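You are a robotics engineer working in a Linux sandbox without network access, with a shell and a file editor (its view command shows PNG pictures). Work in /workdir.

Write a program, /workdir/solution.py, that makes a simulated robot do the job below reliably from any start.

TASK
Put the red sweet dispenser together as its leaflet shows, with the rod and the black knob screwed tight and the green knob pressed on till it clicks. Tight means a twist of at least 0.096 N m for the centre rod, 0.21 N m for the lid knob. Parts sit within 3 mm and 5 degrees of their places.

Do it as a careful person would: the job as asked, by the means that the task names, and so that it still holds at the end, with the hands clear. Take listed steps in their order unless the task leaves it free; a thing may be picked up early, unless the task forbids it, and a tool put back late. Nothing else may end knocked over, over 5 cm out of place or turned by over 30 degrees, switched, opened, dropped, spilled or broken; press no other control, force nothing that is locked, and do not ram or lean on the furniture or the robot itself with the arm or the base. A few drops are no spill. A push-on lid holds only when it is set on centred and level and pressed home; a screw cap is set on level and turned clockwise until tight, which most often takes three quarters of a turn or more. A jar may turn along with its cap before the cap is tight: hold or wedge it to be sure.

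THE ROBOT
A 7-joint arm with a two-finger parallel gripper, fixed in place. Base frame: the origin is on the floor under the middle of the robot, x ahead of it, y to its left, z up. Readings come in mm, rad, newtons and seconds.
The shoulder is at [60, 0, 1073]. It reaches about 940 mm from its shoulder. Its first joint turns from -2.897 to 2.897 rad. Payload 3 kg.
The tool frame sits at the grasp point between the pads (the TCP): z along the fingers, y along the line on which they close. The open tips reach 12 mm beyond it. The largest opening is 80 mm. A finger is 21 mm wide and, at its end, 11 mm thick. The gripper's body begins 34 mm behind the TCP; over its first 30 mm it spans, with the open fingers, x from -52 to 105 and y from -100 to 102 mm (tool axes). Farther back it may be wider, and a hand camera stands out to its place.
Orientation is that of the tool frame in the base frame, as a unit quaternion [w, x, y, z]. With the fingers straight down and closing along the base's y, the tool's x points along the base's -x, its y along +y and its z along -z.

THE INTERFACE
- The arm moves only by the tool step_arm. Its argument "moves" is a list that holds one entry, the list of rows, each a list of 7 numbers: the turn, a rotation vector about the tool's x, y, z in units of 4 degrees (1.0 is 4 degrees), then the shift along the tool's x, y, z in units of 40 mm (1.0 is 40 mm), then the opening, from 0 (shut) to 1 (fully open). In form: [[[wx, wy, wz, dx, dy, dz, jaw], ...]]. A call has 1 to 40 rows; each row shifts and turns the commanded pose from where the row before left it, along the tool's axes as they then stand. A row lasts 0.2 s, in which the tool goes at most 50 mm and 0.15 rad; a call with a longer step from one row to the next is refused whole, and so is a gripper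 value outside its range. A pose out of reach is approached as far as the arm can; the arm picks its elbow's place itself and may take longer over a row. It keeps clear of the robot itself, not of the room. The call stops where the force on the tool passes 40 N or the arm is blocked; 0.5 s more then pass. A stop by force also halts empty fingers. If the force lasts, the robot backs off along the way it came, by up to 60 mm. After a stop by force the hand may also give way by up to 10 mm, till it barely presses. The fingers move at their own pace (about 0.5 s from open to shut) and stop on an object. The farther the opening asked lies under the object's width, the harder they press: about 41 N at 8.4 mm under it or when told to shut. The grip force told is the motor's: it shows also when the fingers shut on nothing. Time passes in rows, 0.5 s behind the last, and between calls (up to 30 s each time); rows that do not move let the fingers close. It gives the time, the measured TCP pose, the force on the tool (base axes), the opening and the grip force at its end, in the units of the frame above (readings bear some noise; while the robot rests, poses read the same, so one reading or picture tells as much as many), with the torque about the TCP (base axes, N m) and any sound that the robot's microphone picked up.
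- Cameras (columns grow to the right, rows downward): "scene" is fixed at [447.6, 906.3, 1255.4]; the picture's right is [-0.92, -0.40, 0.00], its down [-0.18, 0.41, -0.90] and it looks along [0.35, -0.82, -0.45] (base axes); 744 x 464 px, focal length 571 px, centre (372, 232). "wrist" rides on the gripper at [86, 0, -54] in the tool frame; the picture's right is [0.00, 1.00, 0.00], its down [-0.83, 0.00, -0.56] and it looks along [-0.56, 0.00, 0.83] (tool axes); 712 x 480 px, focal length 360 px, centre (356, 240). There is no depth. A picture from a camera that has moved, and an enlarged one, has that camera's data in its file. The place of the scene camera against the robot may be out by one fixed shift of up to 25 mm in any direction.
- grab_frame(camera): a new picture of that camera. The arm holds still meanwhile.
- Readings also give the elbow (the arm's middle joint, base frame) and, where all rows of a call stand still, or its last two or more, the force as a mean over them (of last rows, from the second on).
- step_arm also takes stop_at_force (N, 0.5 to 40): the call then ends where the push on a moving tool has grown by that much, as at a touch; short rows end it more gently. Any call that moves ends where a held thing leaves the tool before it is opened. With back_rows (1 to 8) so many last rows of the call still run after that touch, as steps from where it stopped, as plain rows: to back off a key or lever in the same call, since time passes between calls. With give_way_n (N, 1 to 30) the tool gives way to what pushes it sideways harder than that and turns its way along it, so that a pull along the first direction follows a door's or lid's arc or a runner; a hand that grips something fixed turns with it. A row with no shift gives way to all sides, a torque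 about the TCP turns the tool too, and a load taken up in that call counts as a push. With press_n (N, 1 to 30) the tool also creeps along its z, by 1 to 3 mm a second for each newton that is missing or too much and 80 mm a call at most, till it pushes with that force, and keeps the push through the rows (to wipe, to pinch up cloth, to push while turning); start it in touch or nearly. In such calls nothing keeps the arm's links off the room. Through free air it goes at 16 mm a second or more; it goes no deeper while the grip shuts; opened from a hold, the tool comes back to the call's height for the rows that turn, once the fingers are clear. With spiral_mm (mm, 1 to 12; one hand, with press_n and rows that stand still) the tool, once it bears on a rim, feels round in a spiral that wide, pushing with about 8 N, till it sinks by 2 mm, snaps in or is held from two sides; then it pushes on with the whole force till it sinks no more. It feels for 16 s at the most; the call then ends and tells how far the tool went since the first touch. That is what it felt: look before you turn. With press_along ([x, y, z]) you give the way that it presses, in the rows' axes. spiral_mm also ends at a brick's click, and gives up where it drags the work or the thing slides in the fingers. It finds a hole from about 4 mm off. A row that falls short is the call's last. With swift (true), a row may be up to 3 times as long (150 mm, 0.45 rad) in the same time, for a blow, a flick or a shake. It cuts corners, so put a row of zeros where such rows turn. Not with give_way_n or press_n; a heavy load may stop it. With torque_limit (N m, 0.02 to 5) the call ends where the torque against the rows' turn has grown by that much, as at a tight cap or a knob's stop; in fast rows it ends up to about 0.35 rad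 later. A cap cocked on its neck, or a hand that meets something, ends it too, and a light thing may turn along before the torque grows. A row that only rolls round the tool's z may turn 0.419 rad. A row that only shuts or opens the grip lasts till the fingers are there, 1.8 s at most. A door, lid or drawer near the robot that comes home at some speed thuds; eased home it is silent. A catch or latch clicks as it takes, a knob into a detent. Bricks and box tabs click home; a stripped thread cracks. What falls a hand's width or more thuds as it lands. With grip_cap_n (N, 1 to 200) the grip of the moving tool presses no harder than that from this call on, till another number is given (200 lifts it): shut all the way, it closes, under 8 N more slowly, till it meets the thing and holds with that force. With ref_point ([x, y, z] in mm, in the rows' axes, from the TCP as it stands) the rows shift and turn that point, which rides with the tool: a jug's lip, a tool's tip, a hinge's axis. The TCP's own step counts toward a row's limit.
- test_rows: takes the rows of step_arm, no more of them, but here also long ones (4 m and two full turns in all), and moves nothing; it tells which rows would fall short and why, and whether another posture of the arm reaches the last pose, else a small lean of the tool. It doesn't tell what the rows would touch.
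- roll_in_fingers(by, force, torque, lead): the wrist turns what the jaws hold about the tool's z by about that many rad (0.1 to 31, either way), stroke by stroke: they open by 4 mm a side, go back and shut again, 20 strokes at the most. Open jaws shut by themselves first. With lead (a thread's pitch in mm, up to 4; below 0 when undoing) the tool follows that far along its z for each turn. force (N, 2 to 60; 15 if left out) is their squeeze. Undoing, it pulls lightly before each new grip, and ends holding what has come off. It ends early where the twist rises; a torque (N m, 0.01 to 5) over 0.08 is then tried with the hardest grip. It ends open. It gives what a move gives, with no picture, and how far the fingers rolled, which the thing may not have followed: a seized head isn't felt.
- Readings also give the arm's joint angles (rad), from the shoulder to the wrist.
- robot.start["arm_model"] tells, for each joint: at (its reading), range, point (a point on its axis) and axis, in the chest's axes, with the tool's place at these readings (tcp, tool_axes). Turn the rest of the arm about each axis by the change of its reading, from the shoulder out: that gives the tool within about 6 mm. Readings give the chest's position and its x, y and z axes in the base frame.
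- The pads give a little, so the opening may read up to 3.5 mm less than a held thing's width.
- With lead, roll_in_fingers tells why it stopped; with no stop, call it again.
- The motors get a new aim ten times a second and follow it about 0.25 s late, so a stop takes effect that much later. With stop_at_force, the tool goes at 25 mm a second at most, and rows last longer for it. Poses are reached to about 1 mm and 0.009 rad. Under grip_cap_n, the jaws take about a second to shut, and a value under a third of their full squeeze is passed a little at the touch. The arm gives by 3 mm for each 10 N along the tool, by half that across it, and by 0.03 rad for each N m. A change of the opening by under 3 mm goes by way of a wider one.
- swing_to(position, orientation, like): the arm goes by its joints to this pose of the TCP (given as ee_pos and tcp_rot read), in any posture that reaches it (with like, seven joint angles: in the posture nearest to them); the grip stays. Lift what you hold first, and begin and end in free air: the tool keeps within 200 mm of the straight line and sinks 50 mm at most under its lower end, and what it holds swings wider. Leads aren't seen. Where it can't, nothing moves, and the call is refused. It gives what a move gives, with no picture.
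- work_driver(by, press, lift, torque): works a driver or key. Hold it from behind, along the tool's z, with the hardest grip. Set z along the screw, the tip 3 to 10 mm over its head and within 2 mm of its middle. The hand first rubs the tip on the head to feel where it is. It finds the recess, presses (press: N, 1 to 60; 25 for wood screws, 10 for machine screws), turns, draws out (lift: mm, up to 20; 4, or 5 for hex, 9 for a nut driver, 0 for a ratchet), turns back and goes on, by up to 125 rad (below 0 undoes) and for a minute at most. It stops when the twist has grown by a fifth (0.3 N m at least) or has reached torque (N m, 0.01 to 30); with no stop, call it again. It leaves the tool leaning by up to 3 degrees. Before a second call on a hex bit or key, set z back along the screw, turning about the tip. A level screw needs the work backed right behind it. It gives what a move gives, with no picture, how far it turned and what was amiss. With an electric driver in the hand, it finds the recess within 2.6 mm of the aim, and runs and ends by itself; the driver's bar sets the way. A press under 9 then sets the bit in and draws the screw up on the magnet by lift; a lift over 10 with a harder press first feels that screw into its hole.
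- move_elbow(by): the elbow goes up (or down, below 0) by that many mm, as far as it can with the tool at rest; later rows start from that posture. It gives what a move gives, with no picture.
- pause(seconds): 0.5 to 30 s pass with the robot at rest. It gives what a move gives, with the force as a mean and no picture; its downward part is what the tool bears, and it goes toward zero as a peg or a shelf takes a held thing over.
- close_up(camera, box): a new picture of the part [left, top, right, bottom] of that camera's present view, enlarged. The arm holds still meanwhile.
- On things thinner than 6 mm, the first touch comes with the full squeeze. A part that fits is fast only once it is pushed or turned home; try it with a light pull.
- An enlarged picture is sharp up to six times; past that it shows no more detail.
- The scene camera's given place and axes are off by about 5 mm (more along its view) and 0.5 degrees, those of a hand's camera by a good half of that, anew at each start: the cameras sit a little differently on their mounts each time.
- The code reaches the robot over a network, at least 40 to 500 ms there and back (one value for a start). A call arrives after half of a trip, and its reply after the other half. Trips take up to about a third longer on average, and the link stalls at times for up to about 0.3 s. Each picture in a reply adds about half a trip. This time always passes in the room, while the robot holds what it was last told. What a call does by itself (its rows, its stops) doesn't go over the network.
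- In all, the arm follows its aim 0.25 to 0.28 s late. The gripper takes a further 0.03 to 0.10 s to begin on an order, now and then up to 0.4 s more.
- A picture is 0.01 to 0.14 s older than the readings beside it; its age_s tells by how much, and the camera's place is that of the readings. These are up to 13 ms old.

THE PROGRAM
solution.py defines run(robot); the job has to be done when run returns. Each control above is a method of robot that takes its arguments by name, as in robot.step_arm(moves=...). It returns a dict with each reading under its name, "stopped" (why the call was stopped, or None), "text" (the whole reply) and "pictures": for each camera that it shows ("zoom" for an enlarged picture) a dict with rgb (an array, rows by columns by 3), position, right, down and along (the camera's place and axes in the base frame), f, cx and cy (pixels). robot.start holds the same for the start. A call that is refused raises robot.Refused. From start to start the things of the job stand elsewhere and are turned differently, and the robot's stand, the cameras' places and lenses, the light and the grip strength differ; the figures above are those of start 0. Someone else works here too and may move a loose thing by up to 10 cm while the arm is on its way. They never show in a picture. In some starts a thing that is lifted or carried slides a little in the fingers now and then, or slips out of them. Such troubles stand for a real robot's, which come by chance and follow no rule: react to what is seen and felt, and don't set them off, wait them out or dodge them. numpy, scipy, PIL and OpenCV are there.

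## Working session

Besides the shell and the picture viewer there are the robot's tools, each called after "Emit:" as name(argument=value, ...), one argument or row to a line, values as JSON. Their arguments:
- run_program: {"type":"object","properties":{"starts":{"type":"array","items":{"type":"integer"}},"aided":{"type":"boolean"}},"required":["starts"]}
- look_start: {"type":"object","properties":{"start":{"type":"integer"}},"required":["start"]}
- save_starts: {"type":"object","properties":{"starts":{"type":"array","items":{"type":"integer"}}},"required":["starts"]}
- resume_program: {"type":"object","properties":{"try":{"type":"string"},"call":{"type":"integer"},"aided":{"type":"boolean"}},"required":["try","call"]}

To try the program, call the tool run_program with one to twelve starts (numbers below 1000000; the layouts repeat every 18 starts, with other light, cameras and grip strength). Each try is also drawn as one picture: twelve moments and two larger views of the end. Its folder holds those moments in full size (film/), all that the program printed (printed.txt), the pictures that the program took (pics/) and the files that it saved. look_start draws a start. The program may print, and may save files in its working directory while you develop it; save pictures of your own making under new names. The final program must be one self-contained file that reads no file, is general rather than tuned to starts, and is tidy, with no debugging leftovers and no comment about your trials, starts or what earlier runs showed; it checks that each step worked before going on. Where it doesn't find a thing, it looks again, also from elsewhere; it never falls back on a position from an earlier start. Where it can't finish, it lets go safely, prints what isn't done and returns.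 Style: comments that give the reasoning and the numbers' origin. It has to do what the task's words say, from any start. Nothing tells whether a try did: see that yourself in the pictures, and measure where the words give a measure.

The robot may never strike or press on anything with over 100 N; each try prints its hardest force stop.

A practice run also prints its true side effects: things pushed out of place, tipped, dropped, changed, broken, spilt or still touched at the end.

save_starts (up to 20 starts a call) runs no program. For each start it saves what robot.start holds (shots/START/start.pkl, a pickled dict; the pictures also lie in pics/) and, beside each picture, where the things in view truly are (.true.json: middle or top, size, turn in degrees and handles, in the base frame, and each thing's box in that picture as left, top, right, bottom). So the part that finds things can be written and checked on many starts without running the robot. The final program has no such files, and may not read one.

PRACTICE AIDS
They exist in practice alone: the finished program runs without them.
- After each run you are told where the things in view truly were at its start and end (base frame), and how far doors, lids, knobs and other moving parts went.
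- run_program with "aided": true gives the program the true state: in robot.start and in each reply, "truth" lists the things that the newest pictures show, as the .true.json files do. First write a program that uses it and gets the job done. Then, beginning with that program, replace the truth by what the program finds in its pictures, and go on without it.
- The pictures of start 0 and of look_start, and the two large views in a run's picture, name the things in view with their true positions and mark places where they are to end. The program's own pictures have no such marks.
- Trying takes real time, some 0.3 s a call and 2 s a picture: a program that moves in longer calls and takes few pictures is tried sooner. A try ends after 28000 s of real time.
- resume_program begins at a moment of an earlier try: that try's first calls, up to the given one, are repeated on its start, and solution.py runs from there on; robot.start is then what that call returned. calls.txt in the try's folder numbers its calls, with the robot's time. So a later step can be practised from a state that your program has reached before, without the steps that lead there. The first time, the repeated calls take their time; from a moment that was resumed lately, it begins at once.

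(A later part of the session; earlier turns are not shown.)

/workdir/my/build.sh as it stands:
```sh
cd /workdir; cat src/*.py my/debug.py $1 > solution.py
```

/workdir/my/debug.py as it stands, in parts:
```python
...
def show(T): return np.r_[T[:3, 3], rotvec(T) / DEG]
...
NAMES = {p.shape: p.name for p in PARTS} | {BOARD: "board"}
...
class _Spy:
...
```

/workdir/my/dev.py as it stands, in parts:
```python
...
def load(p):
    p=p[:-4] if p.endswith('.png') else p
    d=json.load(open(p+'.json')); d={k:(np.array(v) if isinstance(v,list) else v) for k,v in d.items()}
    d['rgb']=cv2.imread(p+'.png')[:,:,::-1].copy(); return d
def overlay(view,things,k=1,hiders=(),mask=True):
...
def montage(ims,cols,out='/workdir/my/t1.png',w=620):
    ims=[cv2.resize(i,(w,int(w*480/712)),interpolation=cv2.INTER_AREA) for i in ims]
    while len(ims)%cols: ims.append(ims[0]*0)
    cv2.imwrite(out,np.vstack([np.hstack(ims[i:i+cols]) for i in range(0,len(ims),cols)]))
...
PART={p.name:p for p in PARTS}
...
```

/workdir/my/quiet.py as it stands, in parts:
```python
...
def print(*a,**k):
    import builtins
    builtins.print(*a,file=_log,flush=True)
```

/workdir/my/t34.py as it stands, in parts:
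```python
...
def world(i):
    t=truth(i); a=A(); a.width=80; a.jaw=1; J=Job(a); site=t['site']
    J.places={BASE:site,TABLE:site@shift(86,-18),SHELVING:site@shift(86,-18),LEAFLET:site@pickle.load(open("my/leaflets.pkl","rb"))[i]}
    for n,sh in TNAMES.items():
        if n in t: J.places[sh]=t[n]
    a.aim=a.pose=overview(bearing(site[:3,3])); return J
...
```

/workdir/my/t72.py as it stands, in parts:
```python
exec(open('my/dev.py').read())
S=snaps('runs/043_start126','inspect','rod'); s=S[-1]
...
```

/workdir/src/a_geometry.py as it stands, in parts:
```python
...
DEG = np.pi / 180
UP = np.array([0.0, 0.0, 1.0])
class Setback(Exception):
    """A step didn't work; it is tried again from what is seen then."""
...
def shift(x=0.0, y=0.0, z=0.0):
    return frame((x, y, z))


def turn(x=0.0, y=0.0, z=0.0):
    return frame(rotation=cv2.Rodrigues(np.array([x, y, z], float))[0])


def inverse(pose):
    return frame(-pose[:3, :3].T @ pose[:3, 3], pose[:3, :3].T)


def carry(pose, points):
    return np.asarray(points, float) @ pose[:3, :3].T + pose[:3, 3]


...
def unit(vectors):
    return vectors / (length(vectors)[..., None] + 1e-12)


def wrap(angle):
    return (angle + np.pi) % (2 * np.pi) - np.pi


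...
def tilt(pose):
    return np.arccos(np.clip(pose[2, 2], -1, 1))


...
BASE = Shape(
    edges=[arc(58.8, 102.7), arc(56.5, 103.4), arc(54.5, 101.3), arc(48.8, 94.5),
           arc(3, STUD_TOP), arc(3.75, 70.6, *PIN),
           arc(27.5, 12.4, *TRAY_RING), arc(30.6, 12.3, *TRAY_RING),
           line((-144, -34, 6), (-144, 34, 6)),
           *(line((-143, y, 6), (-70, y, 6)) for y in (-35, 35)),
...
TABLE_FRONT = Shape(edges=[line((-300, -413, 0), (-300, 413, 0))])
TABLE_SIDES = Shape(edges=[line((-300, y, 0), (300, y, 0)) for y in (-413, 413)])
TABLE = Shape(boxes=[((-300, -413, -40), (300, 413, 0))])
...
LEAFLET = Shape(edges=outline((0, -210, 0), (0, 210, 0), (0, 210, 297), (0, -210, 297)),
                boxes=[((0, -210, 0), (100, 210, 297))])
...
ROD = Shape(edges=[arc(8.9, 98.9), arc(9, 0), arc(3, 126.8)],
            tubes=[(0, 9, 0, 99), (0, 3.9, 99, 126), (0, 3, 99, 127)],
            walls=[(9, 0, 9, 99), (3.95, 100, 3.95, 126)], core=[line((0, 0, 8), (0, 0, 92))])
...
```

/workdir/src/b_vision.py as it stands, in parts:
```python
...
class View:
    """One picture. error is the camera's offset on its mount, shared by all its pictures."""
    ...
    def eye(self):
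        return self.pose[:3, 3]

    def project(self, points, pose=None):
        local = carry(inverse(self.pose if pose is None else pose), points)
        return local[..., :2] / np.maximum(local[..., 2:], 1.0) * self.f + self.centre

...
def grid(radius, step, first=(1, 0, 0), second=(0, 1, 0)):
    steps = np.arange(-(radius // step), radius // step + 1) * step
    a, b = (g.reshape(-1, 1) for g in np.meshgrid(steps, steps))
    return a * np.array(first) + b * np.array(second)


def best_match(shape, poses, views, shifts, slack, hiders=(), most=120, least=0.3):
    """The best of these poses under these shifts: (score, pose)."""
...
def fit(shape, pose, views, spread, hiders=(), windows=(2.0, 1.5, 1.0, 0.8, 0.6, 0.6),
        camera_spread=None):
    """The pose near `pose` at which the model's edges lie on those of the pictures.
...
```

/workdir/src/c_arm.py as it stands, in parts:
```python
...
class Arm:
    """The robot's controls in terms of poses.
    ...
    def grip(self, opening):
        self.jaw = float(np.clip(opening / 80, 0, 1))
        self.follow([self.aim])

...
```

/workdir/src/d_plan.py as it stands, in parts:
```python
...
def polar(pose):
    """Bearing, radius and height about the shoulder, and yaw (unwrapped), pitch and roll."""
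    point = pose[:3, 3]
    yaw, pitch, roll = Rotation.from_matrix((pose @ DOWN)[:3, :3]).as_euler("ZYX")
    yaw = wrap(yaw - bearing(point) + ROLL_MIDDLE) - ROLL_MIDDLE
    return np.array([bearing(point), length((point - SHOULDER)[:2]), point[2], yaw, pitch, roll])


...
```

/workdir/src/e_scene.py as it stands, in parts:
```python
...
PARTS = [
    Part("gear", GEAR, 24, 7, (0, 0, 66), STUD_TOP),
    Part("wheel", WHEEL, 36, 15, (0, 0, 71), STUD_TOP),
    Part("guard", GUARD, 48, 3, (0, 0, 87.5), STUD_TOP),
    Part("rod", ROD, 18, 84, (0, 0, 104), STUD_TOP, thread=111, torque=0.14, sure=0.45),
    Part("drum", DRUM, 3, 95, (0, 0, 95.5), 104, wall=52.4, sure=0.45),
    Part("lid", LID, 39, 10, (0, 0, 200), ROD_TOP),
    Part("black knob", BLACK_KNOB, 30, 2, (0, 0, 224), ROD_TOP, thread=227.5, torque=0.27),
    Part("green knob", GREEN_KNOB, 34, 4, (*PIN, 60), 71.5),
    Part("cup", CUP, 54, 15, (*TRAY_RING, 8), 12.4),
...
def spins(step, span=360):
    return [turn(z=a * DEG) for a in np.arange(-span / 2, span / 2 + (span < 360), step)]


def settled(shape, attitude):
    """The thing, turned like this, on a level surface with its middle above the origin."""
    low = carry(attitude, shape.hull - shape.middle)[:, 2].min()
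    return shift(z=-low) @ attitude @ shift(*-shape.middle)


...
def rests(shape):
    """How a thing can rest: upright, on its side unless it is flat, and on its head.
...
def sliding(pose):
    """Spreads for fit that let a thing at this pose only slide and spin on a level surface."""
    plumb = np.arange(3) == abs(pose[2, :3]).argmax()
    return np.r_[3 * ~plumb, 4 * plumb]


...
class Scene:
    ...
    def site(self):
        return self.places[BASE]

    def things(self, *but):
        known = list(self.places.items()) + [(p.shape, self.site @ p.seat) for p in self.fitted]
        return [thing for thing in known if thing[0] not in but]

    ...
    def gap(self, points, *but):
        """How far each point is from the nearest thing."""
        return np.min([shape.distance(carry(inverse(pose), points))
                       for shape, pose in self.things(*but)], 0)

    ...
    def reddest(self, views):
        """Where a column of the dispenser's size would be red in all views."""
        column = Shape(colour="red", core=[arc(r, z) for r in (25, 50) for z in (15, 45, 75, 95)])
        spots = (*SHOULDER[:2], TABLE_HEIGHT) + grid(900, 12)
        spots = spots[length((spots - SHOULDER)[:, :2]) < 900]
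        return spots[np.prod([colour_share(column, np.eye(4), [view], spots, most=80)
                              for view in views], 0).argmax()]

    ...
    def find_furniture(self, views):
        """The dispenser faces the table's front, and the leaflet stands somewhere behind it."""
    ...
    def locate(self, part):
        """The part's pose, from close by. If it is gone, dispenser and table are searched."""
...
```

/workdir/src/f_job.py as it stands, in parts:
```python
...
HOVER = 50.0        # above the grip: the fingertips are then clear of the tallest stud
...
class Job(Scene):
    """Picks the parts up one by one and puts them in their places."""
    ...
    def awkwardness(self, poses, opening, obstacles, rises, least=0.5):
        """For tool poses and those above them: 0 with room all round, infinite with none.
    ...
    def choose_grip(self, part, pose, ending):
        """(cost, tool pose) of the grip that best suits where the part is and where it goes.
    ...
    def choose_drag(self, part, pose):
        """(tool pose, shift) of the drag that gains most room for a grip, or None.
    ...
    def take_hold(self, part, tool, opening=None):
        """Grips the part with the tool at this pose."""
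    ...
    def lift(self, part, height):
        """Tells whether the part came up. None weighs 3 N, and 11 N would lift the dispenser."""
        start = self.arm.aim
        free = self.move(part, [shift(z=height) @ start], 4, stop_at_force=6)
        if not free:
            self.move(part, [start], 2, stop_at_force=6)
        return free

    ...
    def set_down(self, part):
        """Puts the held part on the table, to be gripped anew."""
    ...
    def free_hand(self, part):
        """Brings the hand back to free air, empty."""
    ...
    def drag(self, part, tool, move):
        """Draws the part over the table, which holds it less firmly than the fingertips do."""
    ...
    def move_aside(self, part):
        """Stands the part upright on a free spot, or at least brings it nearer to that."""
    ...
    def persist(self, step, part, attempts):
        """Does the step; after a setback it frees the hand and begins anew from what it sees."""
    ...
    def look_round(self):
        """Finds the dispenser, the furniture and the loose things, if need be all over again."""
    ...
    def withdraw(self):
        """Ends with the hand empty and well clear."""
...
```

```bash
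cd /workdir; export OMP_NUM_THREADS=1 OPENBLAS_NUM_THREADS=1; cat > my/x_hem.py <<'E'


def _practice(robot):
    J = Job(Arm(robot)); arm = J.arm; J.look_round(); P = {p.name: p for p in PARTS}
    def put(part, target):
        pose = J.locate(part); shape = part.shape; mid = carry(target, shape.middle); lying = tilt(target) > 1
        def ending(part, grip, least=0.5):
            if lying:
                atts = [shift(z=2 + 8 * (shape is ROD)) @ settled(shape, turn(*a * grip[:3, 1])) for a in (1.5, -1.5)]
                atts = [turn(z=np.arctan2(target[1, 2], target[0, 2]) - np.arctan2(a[1, 2], a[0, 2]) + k) @ a for a in atts for k in (0, np.pi)]
            else: atts = spins(15)
            stands = np.array([shift(*mid[:2], J.site[2, 3]) @ a for a in atts])
            cost = J.awkwardness(stands @ grip, part.width + 8, J.things(shape), (0, HOVER), least)
            return cost.min(), stands[cost.argmin()]
        cost, tool = J.choose_grip(part, pose, ending)
        if tool is None: raise Setback("can't put")
        J.take_hold(part, tool); J.lift(part, 40); J.best_parking = ending
        try: J.set_down(part)
        finally: del J.best_parking
    def stage(part, x, y, a):
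        shape = part.shape
        hem = J.site @ shift(x, y) @ (turn(z=a * DEG) @ rests(shape)[1] if a is not None else np.eye(4))
        if J.gap(carry(hem, shape.hull) + UP, TABLE, shape).min() < 1: return LOG("STAGE occupied", part.name, x, y)
        keep = J.places[shape]; J.places[shape] = hem; d = J.choose_drag(part, hem); J.places[shape] = keep
        if not d: return LOG("STAGE no drag", part.name, x, y)
        tool, move = d; free = shift(*move) @ hem
        put(part, free)
        pose = J.locate(part); off = (carry(pose, shape.middle) - carry(free, shape.middle)) * (1, 1, 0)
        LOG("STAGE put", off, tilt(pose) / DEG)
        if a is not None:
            ax = lambda p: np.arctan2(p[1, 2], p[0, 2]); m = shift(*carry(free, shape.middle))
            dd = wrap(2 * (ax(pose) - ax(free))) / 2; fix = shift(*off) @ m @ turn(z=dd) @ inverse(m)
            if dd > .3: return LOG("STAGE askew")
            if abs(wrap(ax(pose) - ax(free))) > 2 and shape is ROD: fix = fix @ shift(*unit(free[:3, 2]) * 28)
            back = -fix[:3, :3] @ move
        else: fix, back = shift(*off), -move - off
        J.drag(part, fix @ shift(*move) @ tool, back)
        new = J.locate(part); LOG("STAGE in", back, "went", carry(new, shape.middle) - carry(pose, shape.middle))
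        J.missed = []
        def out(part):
            before = J.locate(part); LOG("STAGE at", carry(inverse(J.site) @ before, [(0, 0, 0), 2 * shape.middle]).round().tolist())
            J.move_aside(part)
            if tilt(J.locate(part)) > 0.1: raise Setback("lies")
        J.persist(out, part, 6); LOG("STAGE done", arm.reply["time"])
    k = int(abs(J.site[0, 3])) % 2
    for n, *a in _PLAN[k]:
        try: stage(P[n], *a)
        except Setback as e: LOG("STAGE setback", e); J.free_hand(P[n])
    J.withdraw()
_PLAN = [[("rod", -10, -126, 0), ("green knob", -40, -73, None)], [("rod", 0, 72, 0), ("black knob", -62, 54, None)]]
def run(robot):
    _practice(_Spy(robot))
E
python3 - <<'E'
exec(open('my/t34.py').read().split("if __name__=='__main__':\n  for i")[0])
LOG=lambda *a:None
for i in (1,9,10,8,17):
  J=world(i); print(i,J.site[:2,3],{NAMES[s]:show(inverse(J.site)@p)[:2].round().tolist() for s,p in J.places.items() if s in NAMES})
  for n,x,y,a in [("rod", -10, -126, 0), ("green knob", -40, -73, None),("rod", 0, 72, 0), ("black knob", -62, 54, None)]:
    J=world(i); p=PART[n]; hem = J.site @ shift(x, y) @ (turn(z=a * DEG) @ rests(p.shape)[1] if a is not None else np.eye(4))
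    J.places[p.shape]=hem; d=J.choose_drag(p,hem)
    print('  ',n,x,y,'gap %.0f'%J.gap(carry(hem,p.shape.hull)+UP,TABLE,p.shape).min(),'easy',J.choose_grip(p,hem,lambda *a:(0,))[0],d and (d[1]@J.site[:3,:3],polar(d[0])[3:]/DEG))
E
```

```text
1 [633.5  54.5] {'gear': [-42.0, -270.0], 'wheel': [-68.0, 340.0], 'guard': [-155.0, 180.0], 'drum': [200.0, 306.0], 'lid': [20.0, 168.0], 'cup': [-160.0, -210.0], 'rod': [78.0, -292.0], 'black knob': [72.0, -384.0], 'green knob': [12.0, -376.0], 'board': [66.0, -236.0]}
   rod -10 -126 gap 7 easy inf (array([-120.,    0.,    0.]), array([53.03,  0.  ,  0.  ]))
   green knob -40 -73 gap 1 easy inf None
   rod 0 72 gap -1 easy inf (array([-120.,    0.,    0.]), array([91.32, 40.  ,  0.  ]))
   black knob -62 54 gap 2 easy inf (array([-30.  ,  51.96,   0.  ]), array([92.8, 50. ,  0. ]))
9 [583.5 104.5] {'gear': [-48.0, -238.0], 'wheel': [-120.0, 294.0], 'guard': [-120.0, 143.0], 'drum': [178.0, 324.0], 'lid': [72.0, 178.0], 'cup': [-150.0, -200.0], 'rod': [50.0, -318.0], 'black knob': [-32.0, -336.0], 'green knob': [122.0, -270.0], 'board': [50.0, -260.0]}
   rod -10 -126 gap 7 easy inf (array([100.,   0.,   0.]), array([-87.3,  50. ,   0. ]))
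   green knob -40 -73 gap 1 easy inf None
   rod 0 72 gap -1 easy inf (array([-130.,    0.,    0.]), array([99.37, 40.  ,  0.  ]))
   black knob -62 54 gap 2 easy inf (array([45.  , 77.94,  0.  ]), array([100.5,  60. ,   0. ]))
10 [409.31 486.55] {'gear': [-75.0, -190.0], 'wheel': [43.0, 293.0], 'guard': [-72.0, 160.0], 'drum': [200.0, 291.0], 'lid': [74.0, 148.0], 'cup': [-116.0, -298.0], 'rod': [53.0, -311.0], 'black knob': [-71.0, -378.0], 'green knob': [-190.0, -289.0], 'board': [62.0, -254.0]}
   rod -10 -126 gap 7 easy inf (array([-120.,    0.,    0.]), array([48.16, -0.  ,  0.  ]))
   green knob -40 -73 gap 1 easy inf None
   rod 0 72 gap -1 easy inf (array([-140.,   -0.,    0.]), array([87.52, 40.  ,  0.  ]))
   black knob -62 54 gap 2 easy inf (array([-77.27,  20.71,   0.  ]), array([88.58, 60.  ,  0.  ]))
8 [374.31 451.55] {'gear': [-110.0, -187.0], 'wheel': [-47.0, 322.0], 'guard': [-104.0, 149.0], 'drum': [142.0, 304.0], 'lid': [59.0, 156.0], 'cup': [-126.0, -288.0], 'rod': [14.0, -295.0], 'black knob': [109.0, -237.0], 'green knob': [149.0, -313.0], 'board': [14.0, -237.0]}
   rod -10 -126 gap 7 easy inf (array([110.,  -0.,   0.]), array([-86.26,  50.  ,  -0.  ]))
   green knob -40 -73 gap 1 easy inf None
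   rod 0 72 gap -1 easy inf (array([-150.,   -0.,    0.]), array([85.86, 40.  ,  0.  ]))
   black knob -62 54 gap 2 easy inf (array([-86.93,  23.29,   0.  ]), array([86.98, 60.  ,  0.  ]))
17 [ 557.55 -268.31] {'gear': [-145.0, -342.0], 'wheel': [-112.0, 332.0], 'guard': [-119.0, 228.0], 'drum': [54.0, 299.0], 'lid': [74.0, 148.0], 'cup': [73.0, -272.0], 'rod': [-20.0, -368.0], 'black knob': [-176.0, -52.0], 'green knob': [71.0, -373.0], 'board': [-30.0, -310.0]}
   rod -10 -126 gap 7 easy inf (array([-120.,   -0.,    0.]), array([40.66, -0.  ,  0.  ]))
   green knob -40 -73 gap 1 easy inf None
   rod 0 72 gap -1 easy inf (array([-140.,    0.,    0.]), array([79.31, 40.  , -0.  ]))
   black knob -62 54 gap 2 easy 3.070653870963569 (array([-15.53,  57.96,   0.  ]), array([95.52, 50.  ,  0.  ]))
```

```bash
cd /workdir; export OMP_NUM_THREADS=1 OPENBLAS_NUM_THREADS=1; python3 - <<'E'
s=open('my/x_hem.py').read()
s=s.replace("    k = int(abs(J.site[0, 3])) % 2\n    for n, *a in _PLAN[k]:","    for n, *a in _PLAN:")
a=s.index('_PLAN = ');b=s.index('def run(')
s=s[:a]+'_PLAN = [("rod", -10, -127, 0), ("black knob", -66, 58, None), ("rod", 0, 77, 0)]\n'+s[b:]
open('my/x_hem.py','w').write(s)
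E
sh my/build.sh my/x_hem.py; python3 -c "import solution"; rm -f log.txt snaps.pkl
```

```text
(no output)
```

Emit:
run_program(
  starts=[136,138,145],
  aided=true,
)

```text
start 136: the program ran to its end; ended at 286 s after 131 calls; force stops 0; side effects: none; picture: runs/050_start136/film.png
truly, at the start (base frame, mm): drive gear middle [491.0, 299.0, 750.0], turned -52.0 degrees; portion wheel middle [233.0, 724.0, 753.0], turned 160.0 degrees; guard plate middle [252.0, 540.0, 747.0], turned 40.0 degrees; dispenser drum middle [345.0, 835.0, 795.0], turned -37.0 degrees; dispenser lid middle [357.0, 644.0, 752.0], turned -45.0 degrees; catch cup middle [538.0, 194.0, 757.0], turned 55.0 degrees; centre rod middle [666.0, 304.0, 816.0], turned -54.0 degrees; lid knob middle [626.0, 169.0, 750.0], turned -139.0 degrees; turning knob middle [479.0, 148.0, 752.0], turned 113.0 degrees; dispenser base middle [398.0, 442.0, 795.0], turned -45.0 degrees; peg board middle [633.0, 351.0, 754.0], turned -54.0 degrees
truly, at the end (base frame, mm): drive gear middle [491.0, 299.0, 750.0], turned -52.0 degrees; portion wheel middle [233.0, 724.0, 753.0], turned 160.0 degrees; guard plate middle [252.0, 540.0, 747.0], turned 40.0 degrees; dispenser drum middle [345.0, 835.0, 795.0], turned -37.0 degrees; dispenser lid middle [357.0, 644.0, 752.0], turned -45.0 degrees; catch cup middle [538.0, 194.0, 757.0], turned 55.0 degrees; centre rod middle [666.0, 304.0, 816.0], turned -54.0 degrees; lid knob middle [124.0, 622.0, 750.0], turned -110.0 degrees; turning knob middle [479.0, 148.0, 752.0], turned 113.0 degrees; dispenser base middle [398.0, 442.0, 795.0], turned -45.0 degrees

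start 138: the program crashed; ended at 15 s after 9 calls; force stops 0; side effects: none; picture: runs/050_start138/film.png
truly, at the start (base frame, mm): drive gear middle [488.0, 376.0, 750.0], turned 56.0 degrees; portion wheel middle [46.0, 669.0, 753.0], turned 125.0 degrees; guard plate middle [160.0, 568.0, 747.0], turned -163.0 degrees; dispenser drum middle [186.0, 822.0, 795.0], turned -56.0 degrees; dispenser lid middle [282.0, 719.0, 752.0], turned -44.0 degrees; catch cup middle [543.0, 283.0, 757.0], turned 149.0 degrees; centre rod middle [635.0, 385.0, 816.0], turned -41.0 degrees; lid knob middle [470.0, 202.0, 750.0], turned -96.0 degrees; turning knob middle [240.0, 377.0, 752.0], turned -117.0 degrees; dispenser base middle [327.0, 513.0, 795.0], turned -45.0 degrees
truly, at the end (base frame, mm): drive gear middle [488.0, 376.0, 750.0], turned 56.0 degrees; portion wheel middle [46.0, 669.0, 753.0], turned 125.0 degrees; guard plate middle [160.0, 568.0, 747.0], turned -163.0 degrees; dispenser drum middle [186.0, 822.0, 795.0], turned -56.0 degrees; dispenser lid middle [282.0, 719.0, 752.0], turned -44.0 degrees; catch cup middle [543.0, 283.0, 757.0], turned 149.0 degrees; centre rod middle [635.0, 385.0, 816.0], turned -41.0 degrees; lid knob middle [470.0, 202.0, 750.0], turned -96.0 degrees; turning knob middle [240.0, 377.0, 752.0], turned -117.0 degrees; dispenser base middle [327.0, 513.0, 795.0], turned -45.0 degrees; peg board middle [591.0, 423.0, 754.0], turned -41.0 degrees
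Traceback (most recent call last):
  File "solution.py", line 2335, in run
    _practice(_Spy(robot))
    ~~~~~~~~~^^^^^^^^^^^^^
  File "solution.py", line 2288, in _practice
    J = Job(Arm(robot)); arm = J.arm; J.look_round(); P = {p.name: p for p in PARTS}
                                      ~~~~~~~~~~~~^^
  File "solution.py", line 2199, in look_round
    self.measure_dispenser()
    ~~~~~~~~~~~~~~~~~~~~~~^^
  File "solution.py", line 1272, in measure_dispenser
    self.places[BASE] = calibrate(self.site, views)
                        ~~~~~~~~~^^^^^^^^^^^^^^^^^^
  File "solution.py", line 559, in calibrate
    error = views[0].error
            ~~~~~^^^
IndexError: list index out of range

start 145: the program ran to its end; ended at 121 s after 51 calls; force stops 0; side effects: none; picture: runs/050_start145/film.png
truly, at the start (base frame, mm): drive gear middle [592.0, -215.0, 750.0], turned 85.0 degrees; portion wheel middle [565.0, 394.0, 753.0], turned -167.0 degrees; guard plate middle [489.0, 240.0, 747.0], turned 118.0 degrees; dispenser drum middle [834.0, 360.0, 795.0], turned -113.0 degrees; dispenser lid middle [653.0, 223.0, 752.0], turned -124.0 degrees; catch cup middle [474.0, -155.0, 757.0], turned 50.0 degrees; centre rod middle [712.0, -238.0, 816.0], turned -77.0 degrees; lid knob middle [706.0, -330.0, 750.0], turned 166.0 degrees; turning knob middle [646.0, -322.0, 752.0], turned -113.0 degrees; dispenser base middle [594.0, 31.0, 795.0], turned -90.0 degrees
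truly, at the end (base frame, mm): drive gear middle [592.0, -215.0, 750.0], turned 85.0 degrees; portion wheel middle [565.0, 394.0, 753.0], turned -167.0 degrees; guard plate middle [489.0, 240.0, 747.0], turned 118.0 degrees; dispenser drum middle [834.0, 360.0, 795.0], turned -113.0 degrees; dispenser lid middle [653.0, 223.0, 752.0], turned -124.0 degrees; catch cup middle [474.0, -155.0, 757.0], turned 50.0 degrees; centre rod middle [712.0, -238.0, 816.0], turned -77.0 degrees; lid knob middle [706.0, -330.0, 750.0], turned 166.0 degrees; turning knob middle [646.0, -322.0, 752.0], turned -113.0 degrees; dispenser base middle [594.0, 31.0, 795.0], turned -90.0 degrees
```

```bash
cd /workdir; cat runs/050_start138/calls.txt | paste - - - - -; cat runs/050_start138/log.txt; ls runs/050_start138/pics; head -14 runs/045_start138/calls.txt | paste - - - - -; ls runs/045_start138/pics | head -12; grep -h "STAGE\|drag\|touched\|SETBACK" runs/050_start136/log.txt runs/050_start145/log.txt | cut -c1-200
```

```text
1 2.1 s swing_to	2 4.7 s swing_to	3 5.1 s grab_frame	4 7.6 s swing_to	5 8.0 s grab_frame
6 10.4 s swing_to	7 10.8 s grab_frame	8 14.2 s swing_to	9 14.6 s grab_frame	
000_scene.json
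000_scene.png
000_wrist.json
000_wrist.png
003_wrist.json
003_wrist.png
006_wrist.json
006_wrist.png
008_wrist.json
008_wrist.png
011_wrist.json
011_wrist.png
1 2.3 s swing_to	2 4.8 s swing_to	3 5.1 s grab_frame	4 7.5 s swing_to	5 7.9 s grab_frame
6 10.5 s swing_to	7 10.9 s grab_frame	8 14.4 s swing_to	9 14.9 s grab_frame	10 18.4 s swing_to
11 20.3 s swing_to	12 20.8 s grab_frame	13 23.2 s swing_to	14 25.5 s swing_to	
000_scene.json
000_scene.png
000_wrist.json
000_wrist.png
003_wrist.json
003_wrist.png
006_wrist.json
006_wrist.png
008_wrist.json
008_wrist.png
011_wrist.json
011_wrist.png
drag rod 36.2 (array([ 41.79, 525.28, 769.82,  48.21,  -0.  ,   0.  ]), array([-120.,    0.,    0.]))
STAGE setback can't put
drag black knob 21.3 (array([ 61.44, 547.57, 774.28, 103.56,  40.  ,   0.  ]), array([-86.92,  23.34,   0.  ]))
STAGE put [ 0.22 -0.92  0.  ] 1.2074182697257333e-06
  touched [0.74 1.4  0.49] [-0.6 -0.8  1.5]
  dragged [77.99 47.29  1.07] [-0.2 -0.5  4.5] None
STAGE in [77.72 45.92  0.  ] went [73.89 44.16  0.  ]
STAGE at [[-70.0, 60.0, 0.0], [-70.0, 60.0, 18.0]]
STAGE done 263.1
drag rod 51.9 (array([ 63.03, 562.27, 773.88, 101.97,  40.  ,   0.  ]), array([-140.,   -0.,    0.]))
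STAGE setback can't put
drag rod 33.6 (array([ -8.14, 511.25, 769.43,  53.14,   0.  ,   0.  ]), array([-120.,   -0.,    0.]))
STAGE setback can't put
drag black knob 30.9 (array([ 12.76, 518.82, 773.77,  92.24,  50.  ,   0.  ]), array([-24.99,  43.31,   0.  ]))
STAGE setback can't put
drag rod 53.3 (array([ 13.7 , 553.19, 773.49,  91.3 ,  40.  ,   0.  ]), array([-140.,   -0.,    0.]))
STAGE setback can't put
```

```bash
cd /workdir; cat src/b_vision.py
```

```text
# ---------------------------------------------------------------- seeing

# The hand camera's place on the tool, from the data sheet; columns: right, down, along.
MOUNT = frame((86.1, 0, -53.7), [[0, -0.8269, -0.5624], [1, 0, 0], [0, -0.5624, 0.8269]])
DIRECTIONS = 8      # edge directions that a search tells apart


def finger_boxes(opening):
    """Pad, slanted stem and root of both fingers, as corner points in the tool frame."""
    sections = [(11, 0, 11), (-8, 0, 14), (-27, 14, 27), (-36, 14, 27)]     # z, inner y, outer y
    return [np.array([(x, side * (opening / 2 + y), z) for z, *ys in pair for y in ys
                      for x in (-10.5, 10.5)])
            for side in (-1, 1) for pair in zip(sections, sections[1:])]


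class View:
    """One picture. error is the camera's offset on its mount, shared by all its pictures."""

    def __init__(self, picture, error, opening=None):
        axes = np.array([picture[k] for k in ("right", "down", "along")], float).T
        self.given = frame(picture["position"], Rotation.from_matrix(axes).as_matrix())
        self.error, self.f = error, picture["f"]
        self.centre = np.array([picture["cx"], picture["cy"]]) - 0.5
        self.image = cv2.GaussianBlur(picture["rgb"].astype(np.float32), (0, 0), 1.0)
        self.tool = self.given @ inverse(MOUNT)
        self.free = np.zeros(self.image.shape[:2], np.uint8)
        self.free[4:-4, 4:-4] = 1
        self.cache = {}
        if opening is not None:
            for corners in finger_boxes(opening):
                # 1 mm more all round covers what the finger's model leaves out.
                corners = corners + np.sign(corners - corners.mean(0))
                hull = cv2.convexHull(self.project(carry(self.tool, corners)).astype(np.int32))
                cv2.fillConvexPoly(self.free, hull, 0)

    @property
    def pose(self):
        return self.given @ nudge(self.error)

    @property
    def eye(self):
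        return self.pose[:3, 3]

    def project(self, points, pose=None):
        local = carry(inverse(self.pose if pose is None else pose), points)
        return local[..., :2] / np.maximum(local[..., 2:], 1.0) * self.f + self.centre

    def scale(self, point):
        """Pixels for each mm at this point."""
        return self.f / max(carry(inverse(self.pose), point)[2], 30.0)

    def pixels(self, points, shifts=np.zeros((1, 3))):
        """Flat pixel numbers for each shift and point; those outside land on the masked border."""
        back = inverse(self.pose)
        x, y, depth = (carry(back, points).T.astype(np.float32)[:, None]
                       + (back[:3, :3] @ shifts.T).astype(np.float32)[..., None])
        scale = np.float32(self.f) / np.maximum(depth, 1)
        rows, columns = self.free.shape
        u, v = ((a * scale + float(c + 0.5)).clip(0, n - 1).astype(np.int32)
                for a, c, n in zip((x, y), self.centre, (columns, rows)))
        return v * columns + u

    def shows(self, points):
        return self.free.take(self.pixels(points)[0]) > 0

    def normals(self, points, tangents):
        along = unit(self.project(points + 0.2 * tangents) - self.project(points))
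        return np.c_[along[:, 1], -along[:, 0]]

    def edge_maps(self, slack):
        """For each direction, how clear an edge (0 to 1) lies within slack pixels."""
        if "edges" not in self.cache:
            gx, gy = (cv2.Sobel(self.image, cv2.CV_32F, *d, scale=1 / 8) for d in ((1, 0), (0, 1)))
            xx, yy, xy = (gx * gx).sum(2), (gy * gy).sum(2), (gx * gy).sum(2)
            contrast = np.hypot(xx - yy, 2 * xy) / (self.image.mean(2) + 40) ** 2
            # Grain and soft shadows change by under 1.5 % a pixel, the drum's rim by 4 %.
            strength = contrast ** 2 / (contrast ** 2 + 0.02 ** 4)
            angle = np.arctan2(2 * xy, xx - yy)
            self.cache["edges"] = [
                (255 * strength * np.cos(angle - 2 * np.pi * k / DIRECTIONS).clip(0) ** 2)
                .astype(np.uint8) for k in range(DIRECTIONS)]
        if slack not in self.cache:
            disc = cv2.getStructuringElement(cv2.MORPH_ELLIPSE, (2 * slack + 1,) * 2)
            maps = [cv2.dilate(m, disc) for m in self.cache["edges"]]
            # Clutter has edges in all directions; a true edge has none across it.
            self.cache[slack] = np.array([cv2.addWeighted(m, 1, maps[k - DIRECTIONS // 2], -0.4, 0)
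                                          for k, m in enumerate(maps)])
        return self.cache[slack]

    def colour(self, name):
        """Where the picture has this colour. Ratios of channels outlast changes of light."""
        if name not in self.cache:
            # The bounds lie about halfway between the things' own colours. The pale green
            # table is the measure for lightness and tinge.
            red, green, blue = np.moveaxis(np.log(self.image + 4), 2, 0)
            a, b = red - green, blue - green
            table = (a < -0.07) & (a > -0.3) & (b - a > -0.06) & (b < 0.1) & (self.free > 0)
            light = green - np.median(green[table] if table.mean() > 0.03 else green)
            tinge = np.median(a[table]) if table.mean() > 0.03 else -0.17
            grey = (abs(a + 0.1) < 0.22) & (abs(b) < 0.25)
            self.cache.update(
                red=(a > 0.42) & (abs(b) < 0.3), yellow=(a > 0) & (a < 0.5) & (b < -0.5),
                wood=(a > 0.08) & (a < 0.42) & (b < -0.18) & (b > -0.7),
                blue=(a < -0.3) & (b > 0.24), green=(a < -0.32) & (b < -0.22),
                white=grey & (light > 0.1), black=grey & (light < -0.33), grey=grey,
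                steel=grey & (a > tinge + 0.05))
        return self.cache[name]


def unhidden(points, eye, hiders):
    seen = np.ones(len(points), bool)
    for shape, pose in hiders:
        seen &= ~shape.hides(carry(inverse(pose), points), carry(inverse(pose), eye))
    return seen


def thinned(count, most):
    return np.linspace(0, count - 1, min(count, most)).astype(int)


def visible_edges(shape, pose, view, hiders=(), most=400):
    """Up to `most` edge points (own frame) that face the view, and their normals in it."""
    points, tangents = shape.edges(carry(inverse(pose), view.eye), 2 * most)
    chosen = thinned(len(points), most)
    chosen = chosen[unhidden(carry(pose, points[chosen]), view.eye, hiders)]
    points, tangents = points[chosen], tangents[chosen]
    return points, view.normals(carry(pose, points), tangents @ pose[:3, :3].T)


def colour_share(shape, pose, views, shifts, hiders=(), most=24):
    """How much of the thing would have its colour at each shift from pose."""
    # Standing, the steel parts mirror what is round them; lying, they mirror the ceiling.
    colour = shape.colour
    if shape in (ROD, CUP) and pose[2, 2] < 0.3:
        colour = "steel" if pose[2, 2] > -0.3 else "grey"
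    if not colour:
        return np.ones(len(shifts))
    coloured, sampled = np.zeros(len(shifts)), np.zeros(len(shifts))
    core = carry(pose, shape.core[thinned(len(shape.core), most)])
    for view in views:
        at = view.pixels(core[unhidden(core, view.eye, hiders)], shifts)
        free = view.free.take(at)
        # Close by, the hand's shadow and highlights leave little of a part's lightness.
        vague = colour in ("white", "steel", "black") and view.f / apart(view.pose, pose) > 1.8
        coloured += (view.colour("grey" if vague else colour).take(at) * free).sum(1)
        sampled += free.sum(1)
    return coloured / np.maximum(sampled, 1)


def match(shape, pose, views, shifts=np.zeros((1, 3)), slack=0.0, hiders=(), most=400, least=0.3):
    """How well (0 to 1) edges and colour agree with the thing at each shift from pose.

    slack is how far, in mm, an edge may be off. Where under the share `least`
    of the edges is in view, the score drops, so that it can't be high by chance.
    """
    found, sought = np.zeros(len(shifts)), np.zeros(len(shifts))
    for view in views:
        points, normals = visible_edges(shape, pose, view, hiders, most)
        maps = view.edge_maps(int(np.clip(round(slack * view.scale(pose[:3, 3])), 1, 8)))
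        kind = np.rint(np.arctan2(normals[:, 1], normals[:, 0]) / np.pi * DIRECTIONS).astype(int)
        at = view.pixels(carry(pose, points), shifts)
        free = view.free.take(at)
        found += (maps.take(at + kind % DIRECTIONS * view.free.size) * free).sum(1) / 255
        sought += free.sum(1)
    score = found / np.maximum(sought, least * min(most, len(shape.points)))
    # Highlights bleach up to a third of a glossy part.
    return score * (colour_share(shape, pose, views, shifts, hiders, most // 4) / 0.7).clip(max=1)


def grid(radius, step, first=(1, 0, 0), second=(0, 1, 0)):
    steps = np.arange(-(radius // step), radius // step + 1) * step
    a, b = (g.reshape(-1, 1) for g in np.meshgrid(steps, steps))
    return a * np.array(first) + b * np.array(second)


def best_match(shape, poses, views, shifts, slack, hiders=(), most=120, least=0.3):
    """The best of these poses under these shifts: (score, pose)."""
    best = (0.0, poses[0])
    for pose in poses:
        scores = match(shape, pose, views, shifts, slack, hiders, most, least)
        if scores.max() > best[0]:
            # With slack the best shifts form a plateau; its middle is the answer.
            top = shifts[scores.argmax()]
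            plateau = (scores > 0.97 * scores.max()) & (length(shifts - top) < 3 * slack + 0.1)
            best = (scores.max(), shift(*shifts[plateau].mean(0)) @ pose)
    return best


def nearest_edges(view, at, normals, window):
    """From each pixel in `at`, the signed distance to the edge along its normal, and a weight."""
    steps = np.arange(-np.ceil(window) - 1, np.ceil(window) + 1.1, 0.5)
    across = (at[:, None] + normals[:, None] * steps[:, None]).astype(np.float32)
    along = np.c_[-normals[:, 1], normals[:, 0]].astype(np.float32)[:, None]
    profile = sum(cv2.remap(view.image, across + k * along, None, cv2.INTER_LINEAR)
                  for k in (-1, 0, 1)) / 3
    slope = length(profile[:, 2:] - profile[:, :-2])
    left, mid, right = slope[:, :-2], slope[:, 1:-1], slope[:, 2:]
    contrast = mid / (profile.mean((1, 2))[:, None] + 40)
    peaks = (mid >= left) & (mid > right)
    merit = peaks * np.sqrt(contrast) * np.exp(-(steps[2:-2] / window) ** 2)
    i, k = np.arange(len(at)), merit.argmax(1)
    fine = (left[i, k] - right[i, k]) / (left[i, k] - 2 * mid[i, k] + right[i, k] - 1e-9) / 4
    weight = peaks[i, k] * contrast[i, k] ** 4 / (contrast[i, k] ** 4 + 0.02 ** 4)
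    return steps[2:-2][k] + fine.clip(-0.25, 0.25), weight


def fit(shape, pose, views, spread, hiders=(), windows=(2.0, 1.5, 1.0, 0.8, 0.6, 0.6),
        camera_spread=None):
    """The pose near `pose` at which the model's edges lie on those of the pictures.

    spread: how far each shift (mm) and turn (degrees) of the thing's own frame
    may be off; 0 keeps it. With camera_spread the camera's offset is fitted too.
    """
    units = np.array([1, 1, 1, DEG, DEG, DEG])
    sigma = np.r_[spread * units, np.zeros(6) if camera_spread is None else camera_spread * units]
    loose = np.flatnonzero(sigma)
    x, most = np.r_[np.zeros(6), views[0].error], max(400, len(shape.points) // 3)
    for window in windows:
        normal, pull = np.diag(np.ones(len(loose))), -x[loose] / sigma[loose]
        for view in views:
            now = pose @ nudge(x[:6])
            points, normals = visible_edges(shape, now, view, hiders, most)
            seen = view.shows(carry(now, points))
            points, normals = points[seen], normals[seen]
            if len(points) < 8:
                continue

            def pixels(y):
                return view.project(carry(pose @ nudge(y[:6]), points), view.given @ nudge(y[6:]))

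            at, reach = pixels(x), max(window * view.scale(now[:3, 3]), 1.5)
            miss, weight = nearest_edges(view, at, normals, reach)
            # Neighbouring points share their errors, so each counts as good to 1.5 pixels only.
            weight = weight / (1 + (miss / (0.4 * reach)) ** 2) ** 2 / 1.5 ** 2
            slopes = np.array([((pixels(x + 0.01 * sigma * (np.arange(12) == k)) - at) * normals)
                               .sum(1) * 100 for k in loose])
            normal += (slopes * weight) @ slopes.T
            pull += (slopes * weight) @ miss
        x[loose] += np.linalg.solve(normal, pull) * sigma[loose]
        views[0].error[:] = x[6:]
    return pose @ nudge(x[:6])


def search(shape, attitudes, views, spots):
    """Rough poses of the thing resting at these spots in any of these attitudes, best first.

    Its outline is taken to stay the same within a tile of 56 mm.
    """
    found = {}
    for attitude in attitudes:
        likely = spots[colour_share(shape, attitude, views, spots) > 0.3]
        for tile in np.unique(np.rint(likely[:, :2] / 56), axis=0):
            pose = shift(*tile * 56, spots[0, 2]) @ attitude
            seeing = [v for v in views if v.shows(carry(pose, shape.middle) + grid(28, 28)).any()]
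            best = best_match(shape, [pose], seeing, grid(28, 3.5), 2.3, most=64,
                              least=len(views) / 4)
            found[tuple(tile)] = max(best, found.get(tuple(tile), best), key=lambda f: f[0])
    return [pose for score, pose in sorted(found.values(), key=lambda f: -f[0]) if score > 0.1]


CAMERA_SPREAD = np.array([3, 3, 3, 0.4, 0.4, 0.4])      # mm and degrees, from the data sheet


def calibrate(site, views):
    """Fits the dispenser's pose and the camera's offset on its mount to the same pictures.

    The rim has several edges close together, which a fit from afar would mix
    up. So each picture is first matched by itself, and the offset that explains
    their disagreement is the start for the common fit.
    """
    error = views[0].error
    marks = BASE.points[::15]
    seen = []
    for view in views:
        poses = [site @ shift(z=z) @ turn(z=yaw * DEG)
                 for z in range(-8, 9, 2) for yaw in (-2, 0, 2)]
        _, pose = best_match(BASE, poses, [view], grid(8, 1), 0.5, most=200)
        pose = fit(BASE, pose, [view], np.array([2, 2, 2, 0, 0, 1.5]), windows=(1.5, 1.2, 1, 0.8))
        shown = marks[view.shows(carry(pose, marks))]
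        seen.append((view, shown, view.project(carry(pose, shown))))
    sigma = np.r_[5, 5, 2, 1e-3, 1e-3, 2, CAMERA_SPREAD] * np.tile([1, 1, 1, DEG, DEG, DEG], 2)

    def misses(x):
        moved, offset = site @ nudge(x[:6]), nudge(x[6:])
        return np.concatenate([x / sigma] + [
            (view.project(carry(moved, shown), view.given @ offset) - at).ravel()
            for view, shown, at in seen])

    x = least_squares(misses, np.r_[np.zeros(6), error], x_scale=sigma, loss="soft_l1").x
    error[:] = x[6:]
    site = shift(*carry(site, x[:3])) @ turn(z=heading(site) + x[5])
    return fit(BASE, site, views, np.array([3, 3, 2, 0, 0, 1]), camera_spread=CAMERA_SPREAD,
               windows=(1.2, 1.0, 0.8, 0.8, 0.6, 0.6))
```

```bash
cd /workdir; export OMP_NUM_THREADS=1 OPENBLAS_NUM_THREADS=1; python3 - <<'E'
exec(open('my/dev.py').read())
ims=[]
for d in ('runs/050_start138/pics/','runs/045_start138/pics/'):
  for f in [d+'000_scene.png']+sorted(glob.glob(d+'*wrist.png'))[1:5]+[d+'000_wrist.png']:
    p=load(f); im=p['rgb'][:,:,::-1].copy()
    cv2.putText(im,f[5:8]+' '+os.path.basename(f),(10,30),0,1,(0,255,255),2); ims.append(im); print(f,p['position'],p['along'])
montage(ims,3,w=480)
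E
```

```text
runs/050_start138/pics/000_scene.png [-566.4  481.1 1206.7] [ 0.93  0.08 -0.36]
runs/050_start138/pics/003_wrist.png [ 369.8  -45.7 1123.4] [ 0.56 -0.08 -0.83]
runs/050_start138/pics/006_wrist.png [ 371.2  -44.4 1123.5] [ 0.56 -0.08 -0.83]
runs/050_start138/pics/008_wrist.png [ 373.8    0.3 1123.2] [ 0.56 -0.   -0.83]
runs/050_start138/pics/011_wrist.png [ 278.5  225.3 1123.4] [ 0.39  0.4  -0.83]
runs/050_start138/pics/000_wrist.png [   3.1  403.7 1110.3] [ 0.56  0.   -0.83]
runs/045_start138/pics/000_scene.png [-566.4  481.1 1206.7] [ 0.93  0.08 -0.36]
runs/045_start138/pics/003_wrist.png [ 369.8  -45.5 1123.6] [ 0.56 -0.08 -0.83]
runs/045_start138/pics/006_wrist.png [ 371.2  -45.2 1123.7] [ 0.56 -0.08 -0.83]
runs/045_start138/pics/008_wrist.png [ 374.    -0.2 1123.4] [ 0.56  0.   -0.83]
runs/045_start138/pics/011_wrist.png [ 278.5  225.6 1124. ] [ 0.39  0.4  -0.83]
runs/045_start138/pics/000_wrist.png [   3.1  403.7 1110.3] [ 0.56  0.   -0.83]
```

View /workdir/my/t1.png

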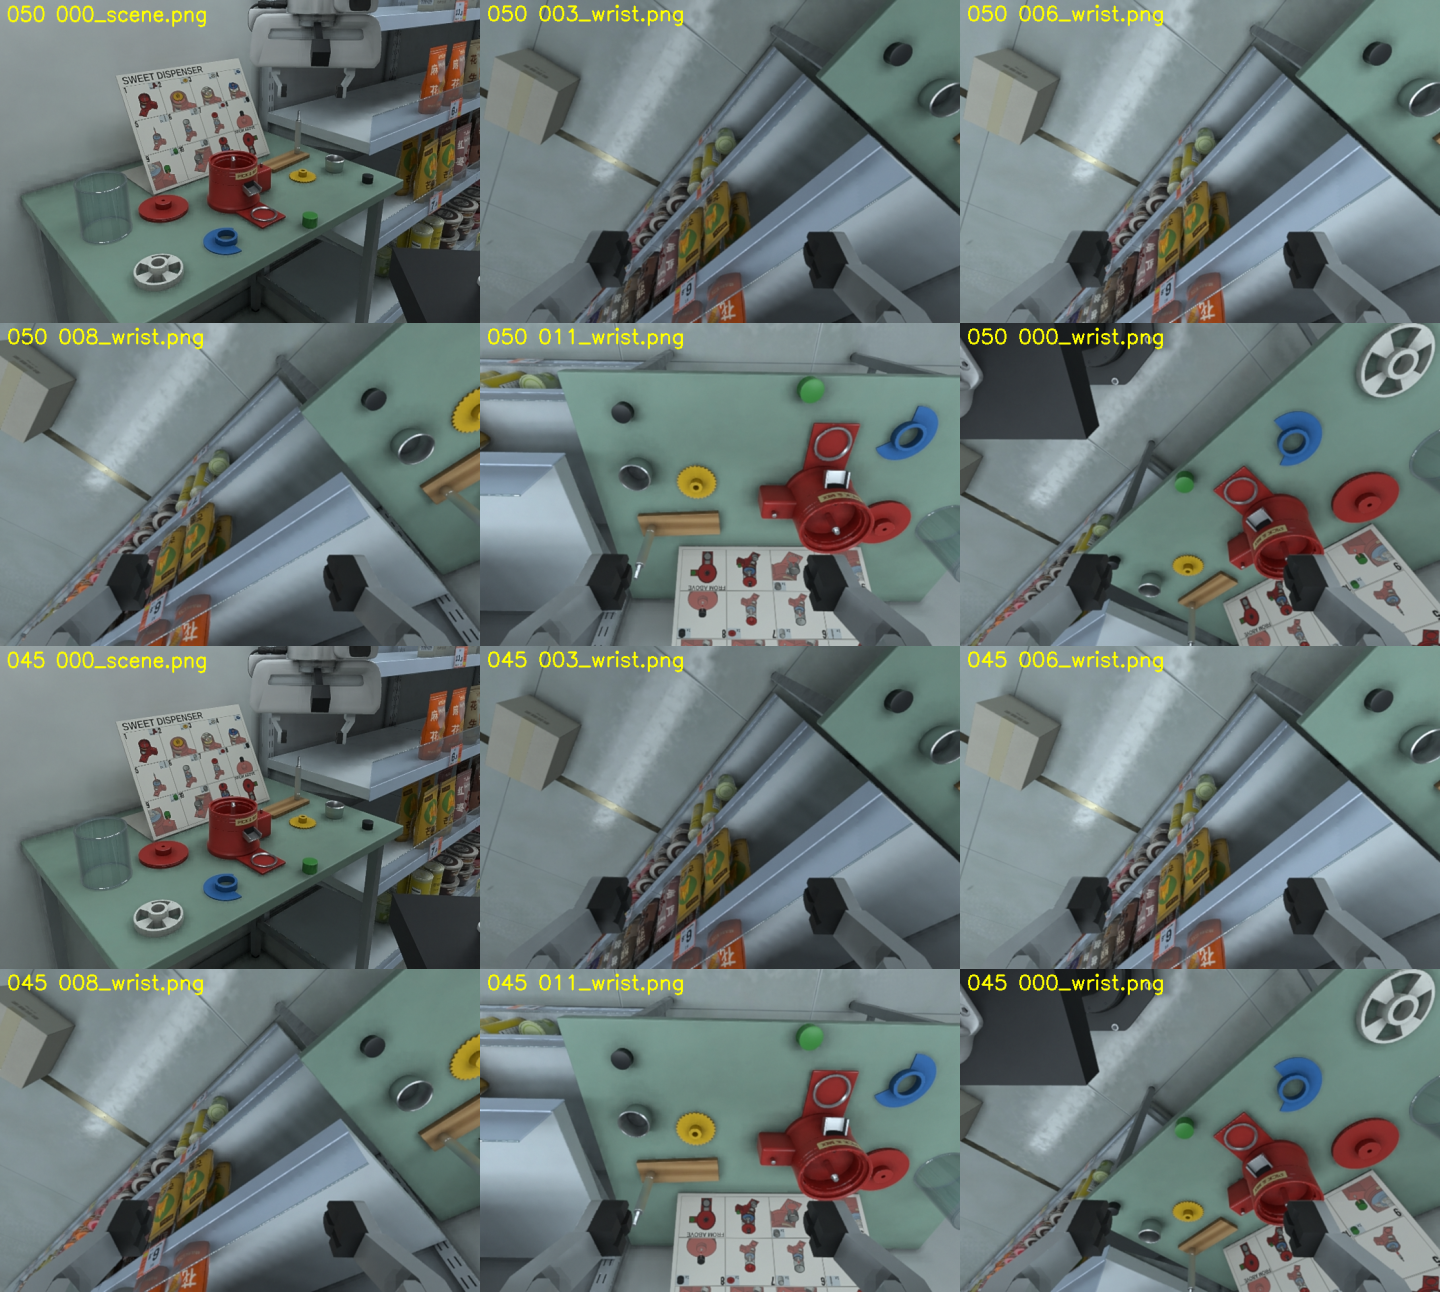

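```bash
cd /workdir; export OMP_NUM_THREADS=1 OPENBLAS_NUM_THREADS=1; cat > my/t76.py <<'E'
exec(open('my/dev.py').read())
class A: pass
ims=[]
for d in ('runs/050_start138/pics/','runs/045_start138/pics/'):
    a=A(); J=Job(a); sc=View(load(d+'000_scene.png'),np.zeros(6)); r=J.reddest([sc]); print('scene',r,sc.project(r+50*UP))
    view=View(load(d+'011_wrist.png'),np.zeros(6),80); r=J.reddest([view]); print('wrist',r)
    score, site = best_match(BASE, [shift(*r) @ s for s in spins(5)], [view], grid(42, 3), 2); print(score,show(site))
    J.places={BASE: fit(BASE, site, [view], sliding(site), windows=(4, 3, 2, 2))}; J.find_furniture([view])
    for k in (BASE,TABLE,LEAFLET): print(k in J.places and show(inverse(J.site)@J.places[k]))
    ims.append(overlay(view,[(BASE,J.site),(TABLE_FRONT,J.places[TABLE]),(TABLE_SIDES,J.places[TABLE])]+[(LEAFLET,J.places[LEAFLET])]*(LEAFLET in J.places) if LEAFLET in J.places else [(BASE,J.site),(TABLE_FRONT,J.places[TABLE]),(TABLE_SIDES,J.places[TABLE])]))
montage(ims,2,w=712)
E
python3 my/t76.py
```

```text
scene [312. -36. 740.] [782.23 290.81]
wrist [348. 600. 740.]
0.8591223155929038 [342. 558. 740.   0.   0.  45.]
[0. 0. 0. 0. 0. 0.]
[ 87.26 -12.97   0.     0.     0.     0.2 ]
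[153.05 -67.02   3.6   -0.59  29.36  -0.45]
scene [312. -36. 740.] [782.23 290.81]
wrist [348. 600. 740.]
0.8490382819794585 [340.5 558.  740.    0.    0.   45. ]
[0. 0. 0. 0. 0. 0.]
[ 87.44 -13.69   0.     0.     0.     0.01]
[157.06 -66.73   4.81  -0.02  31.88  -2.31]
```

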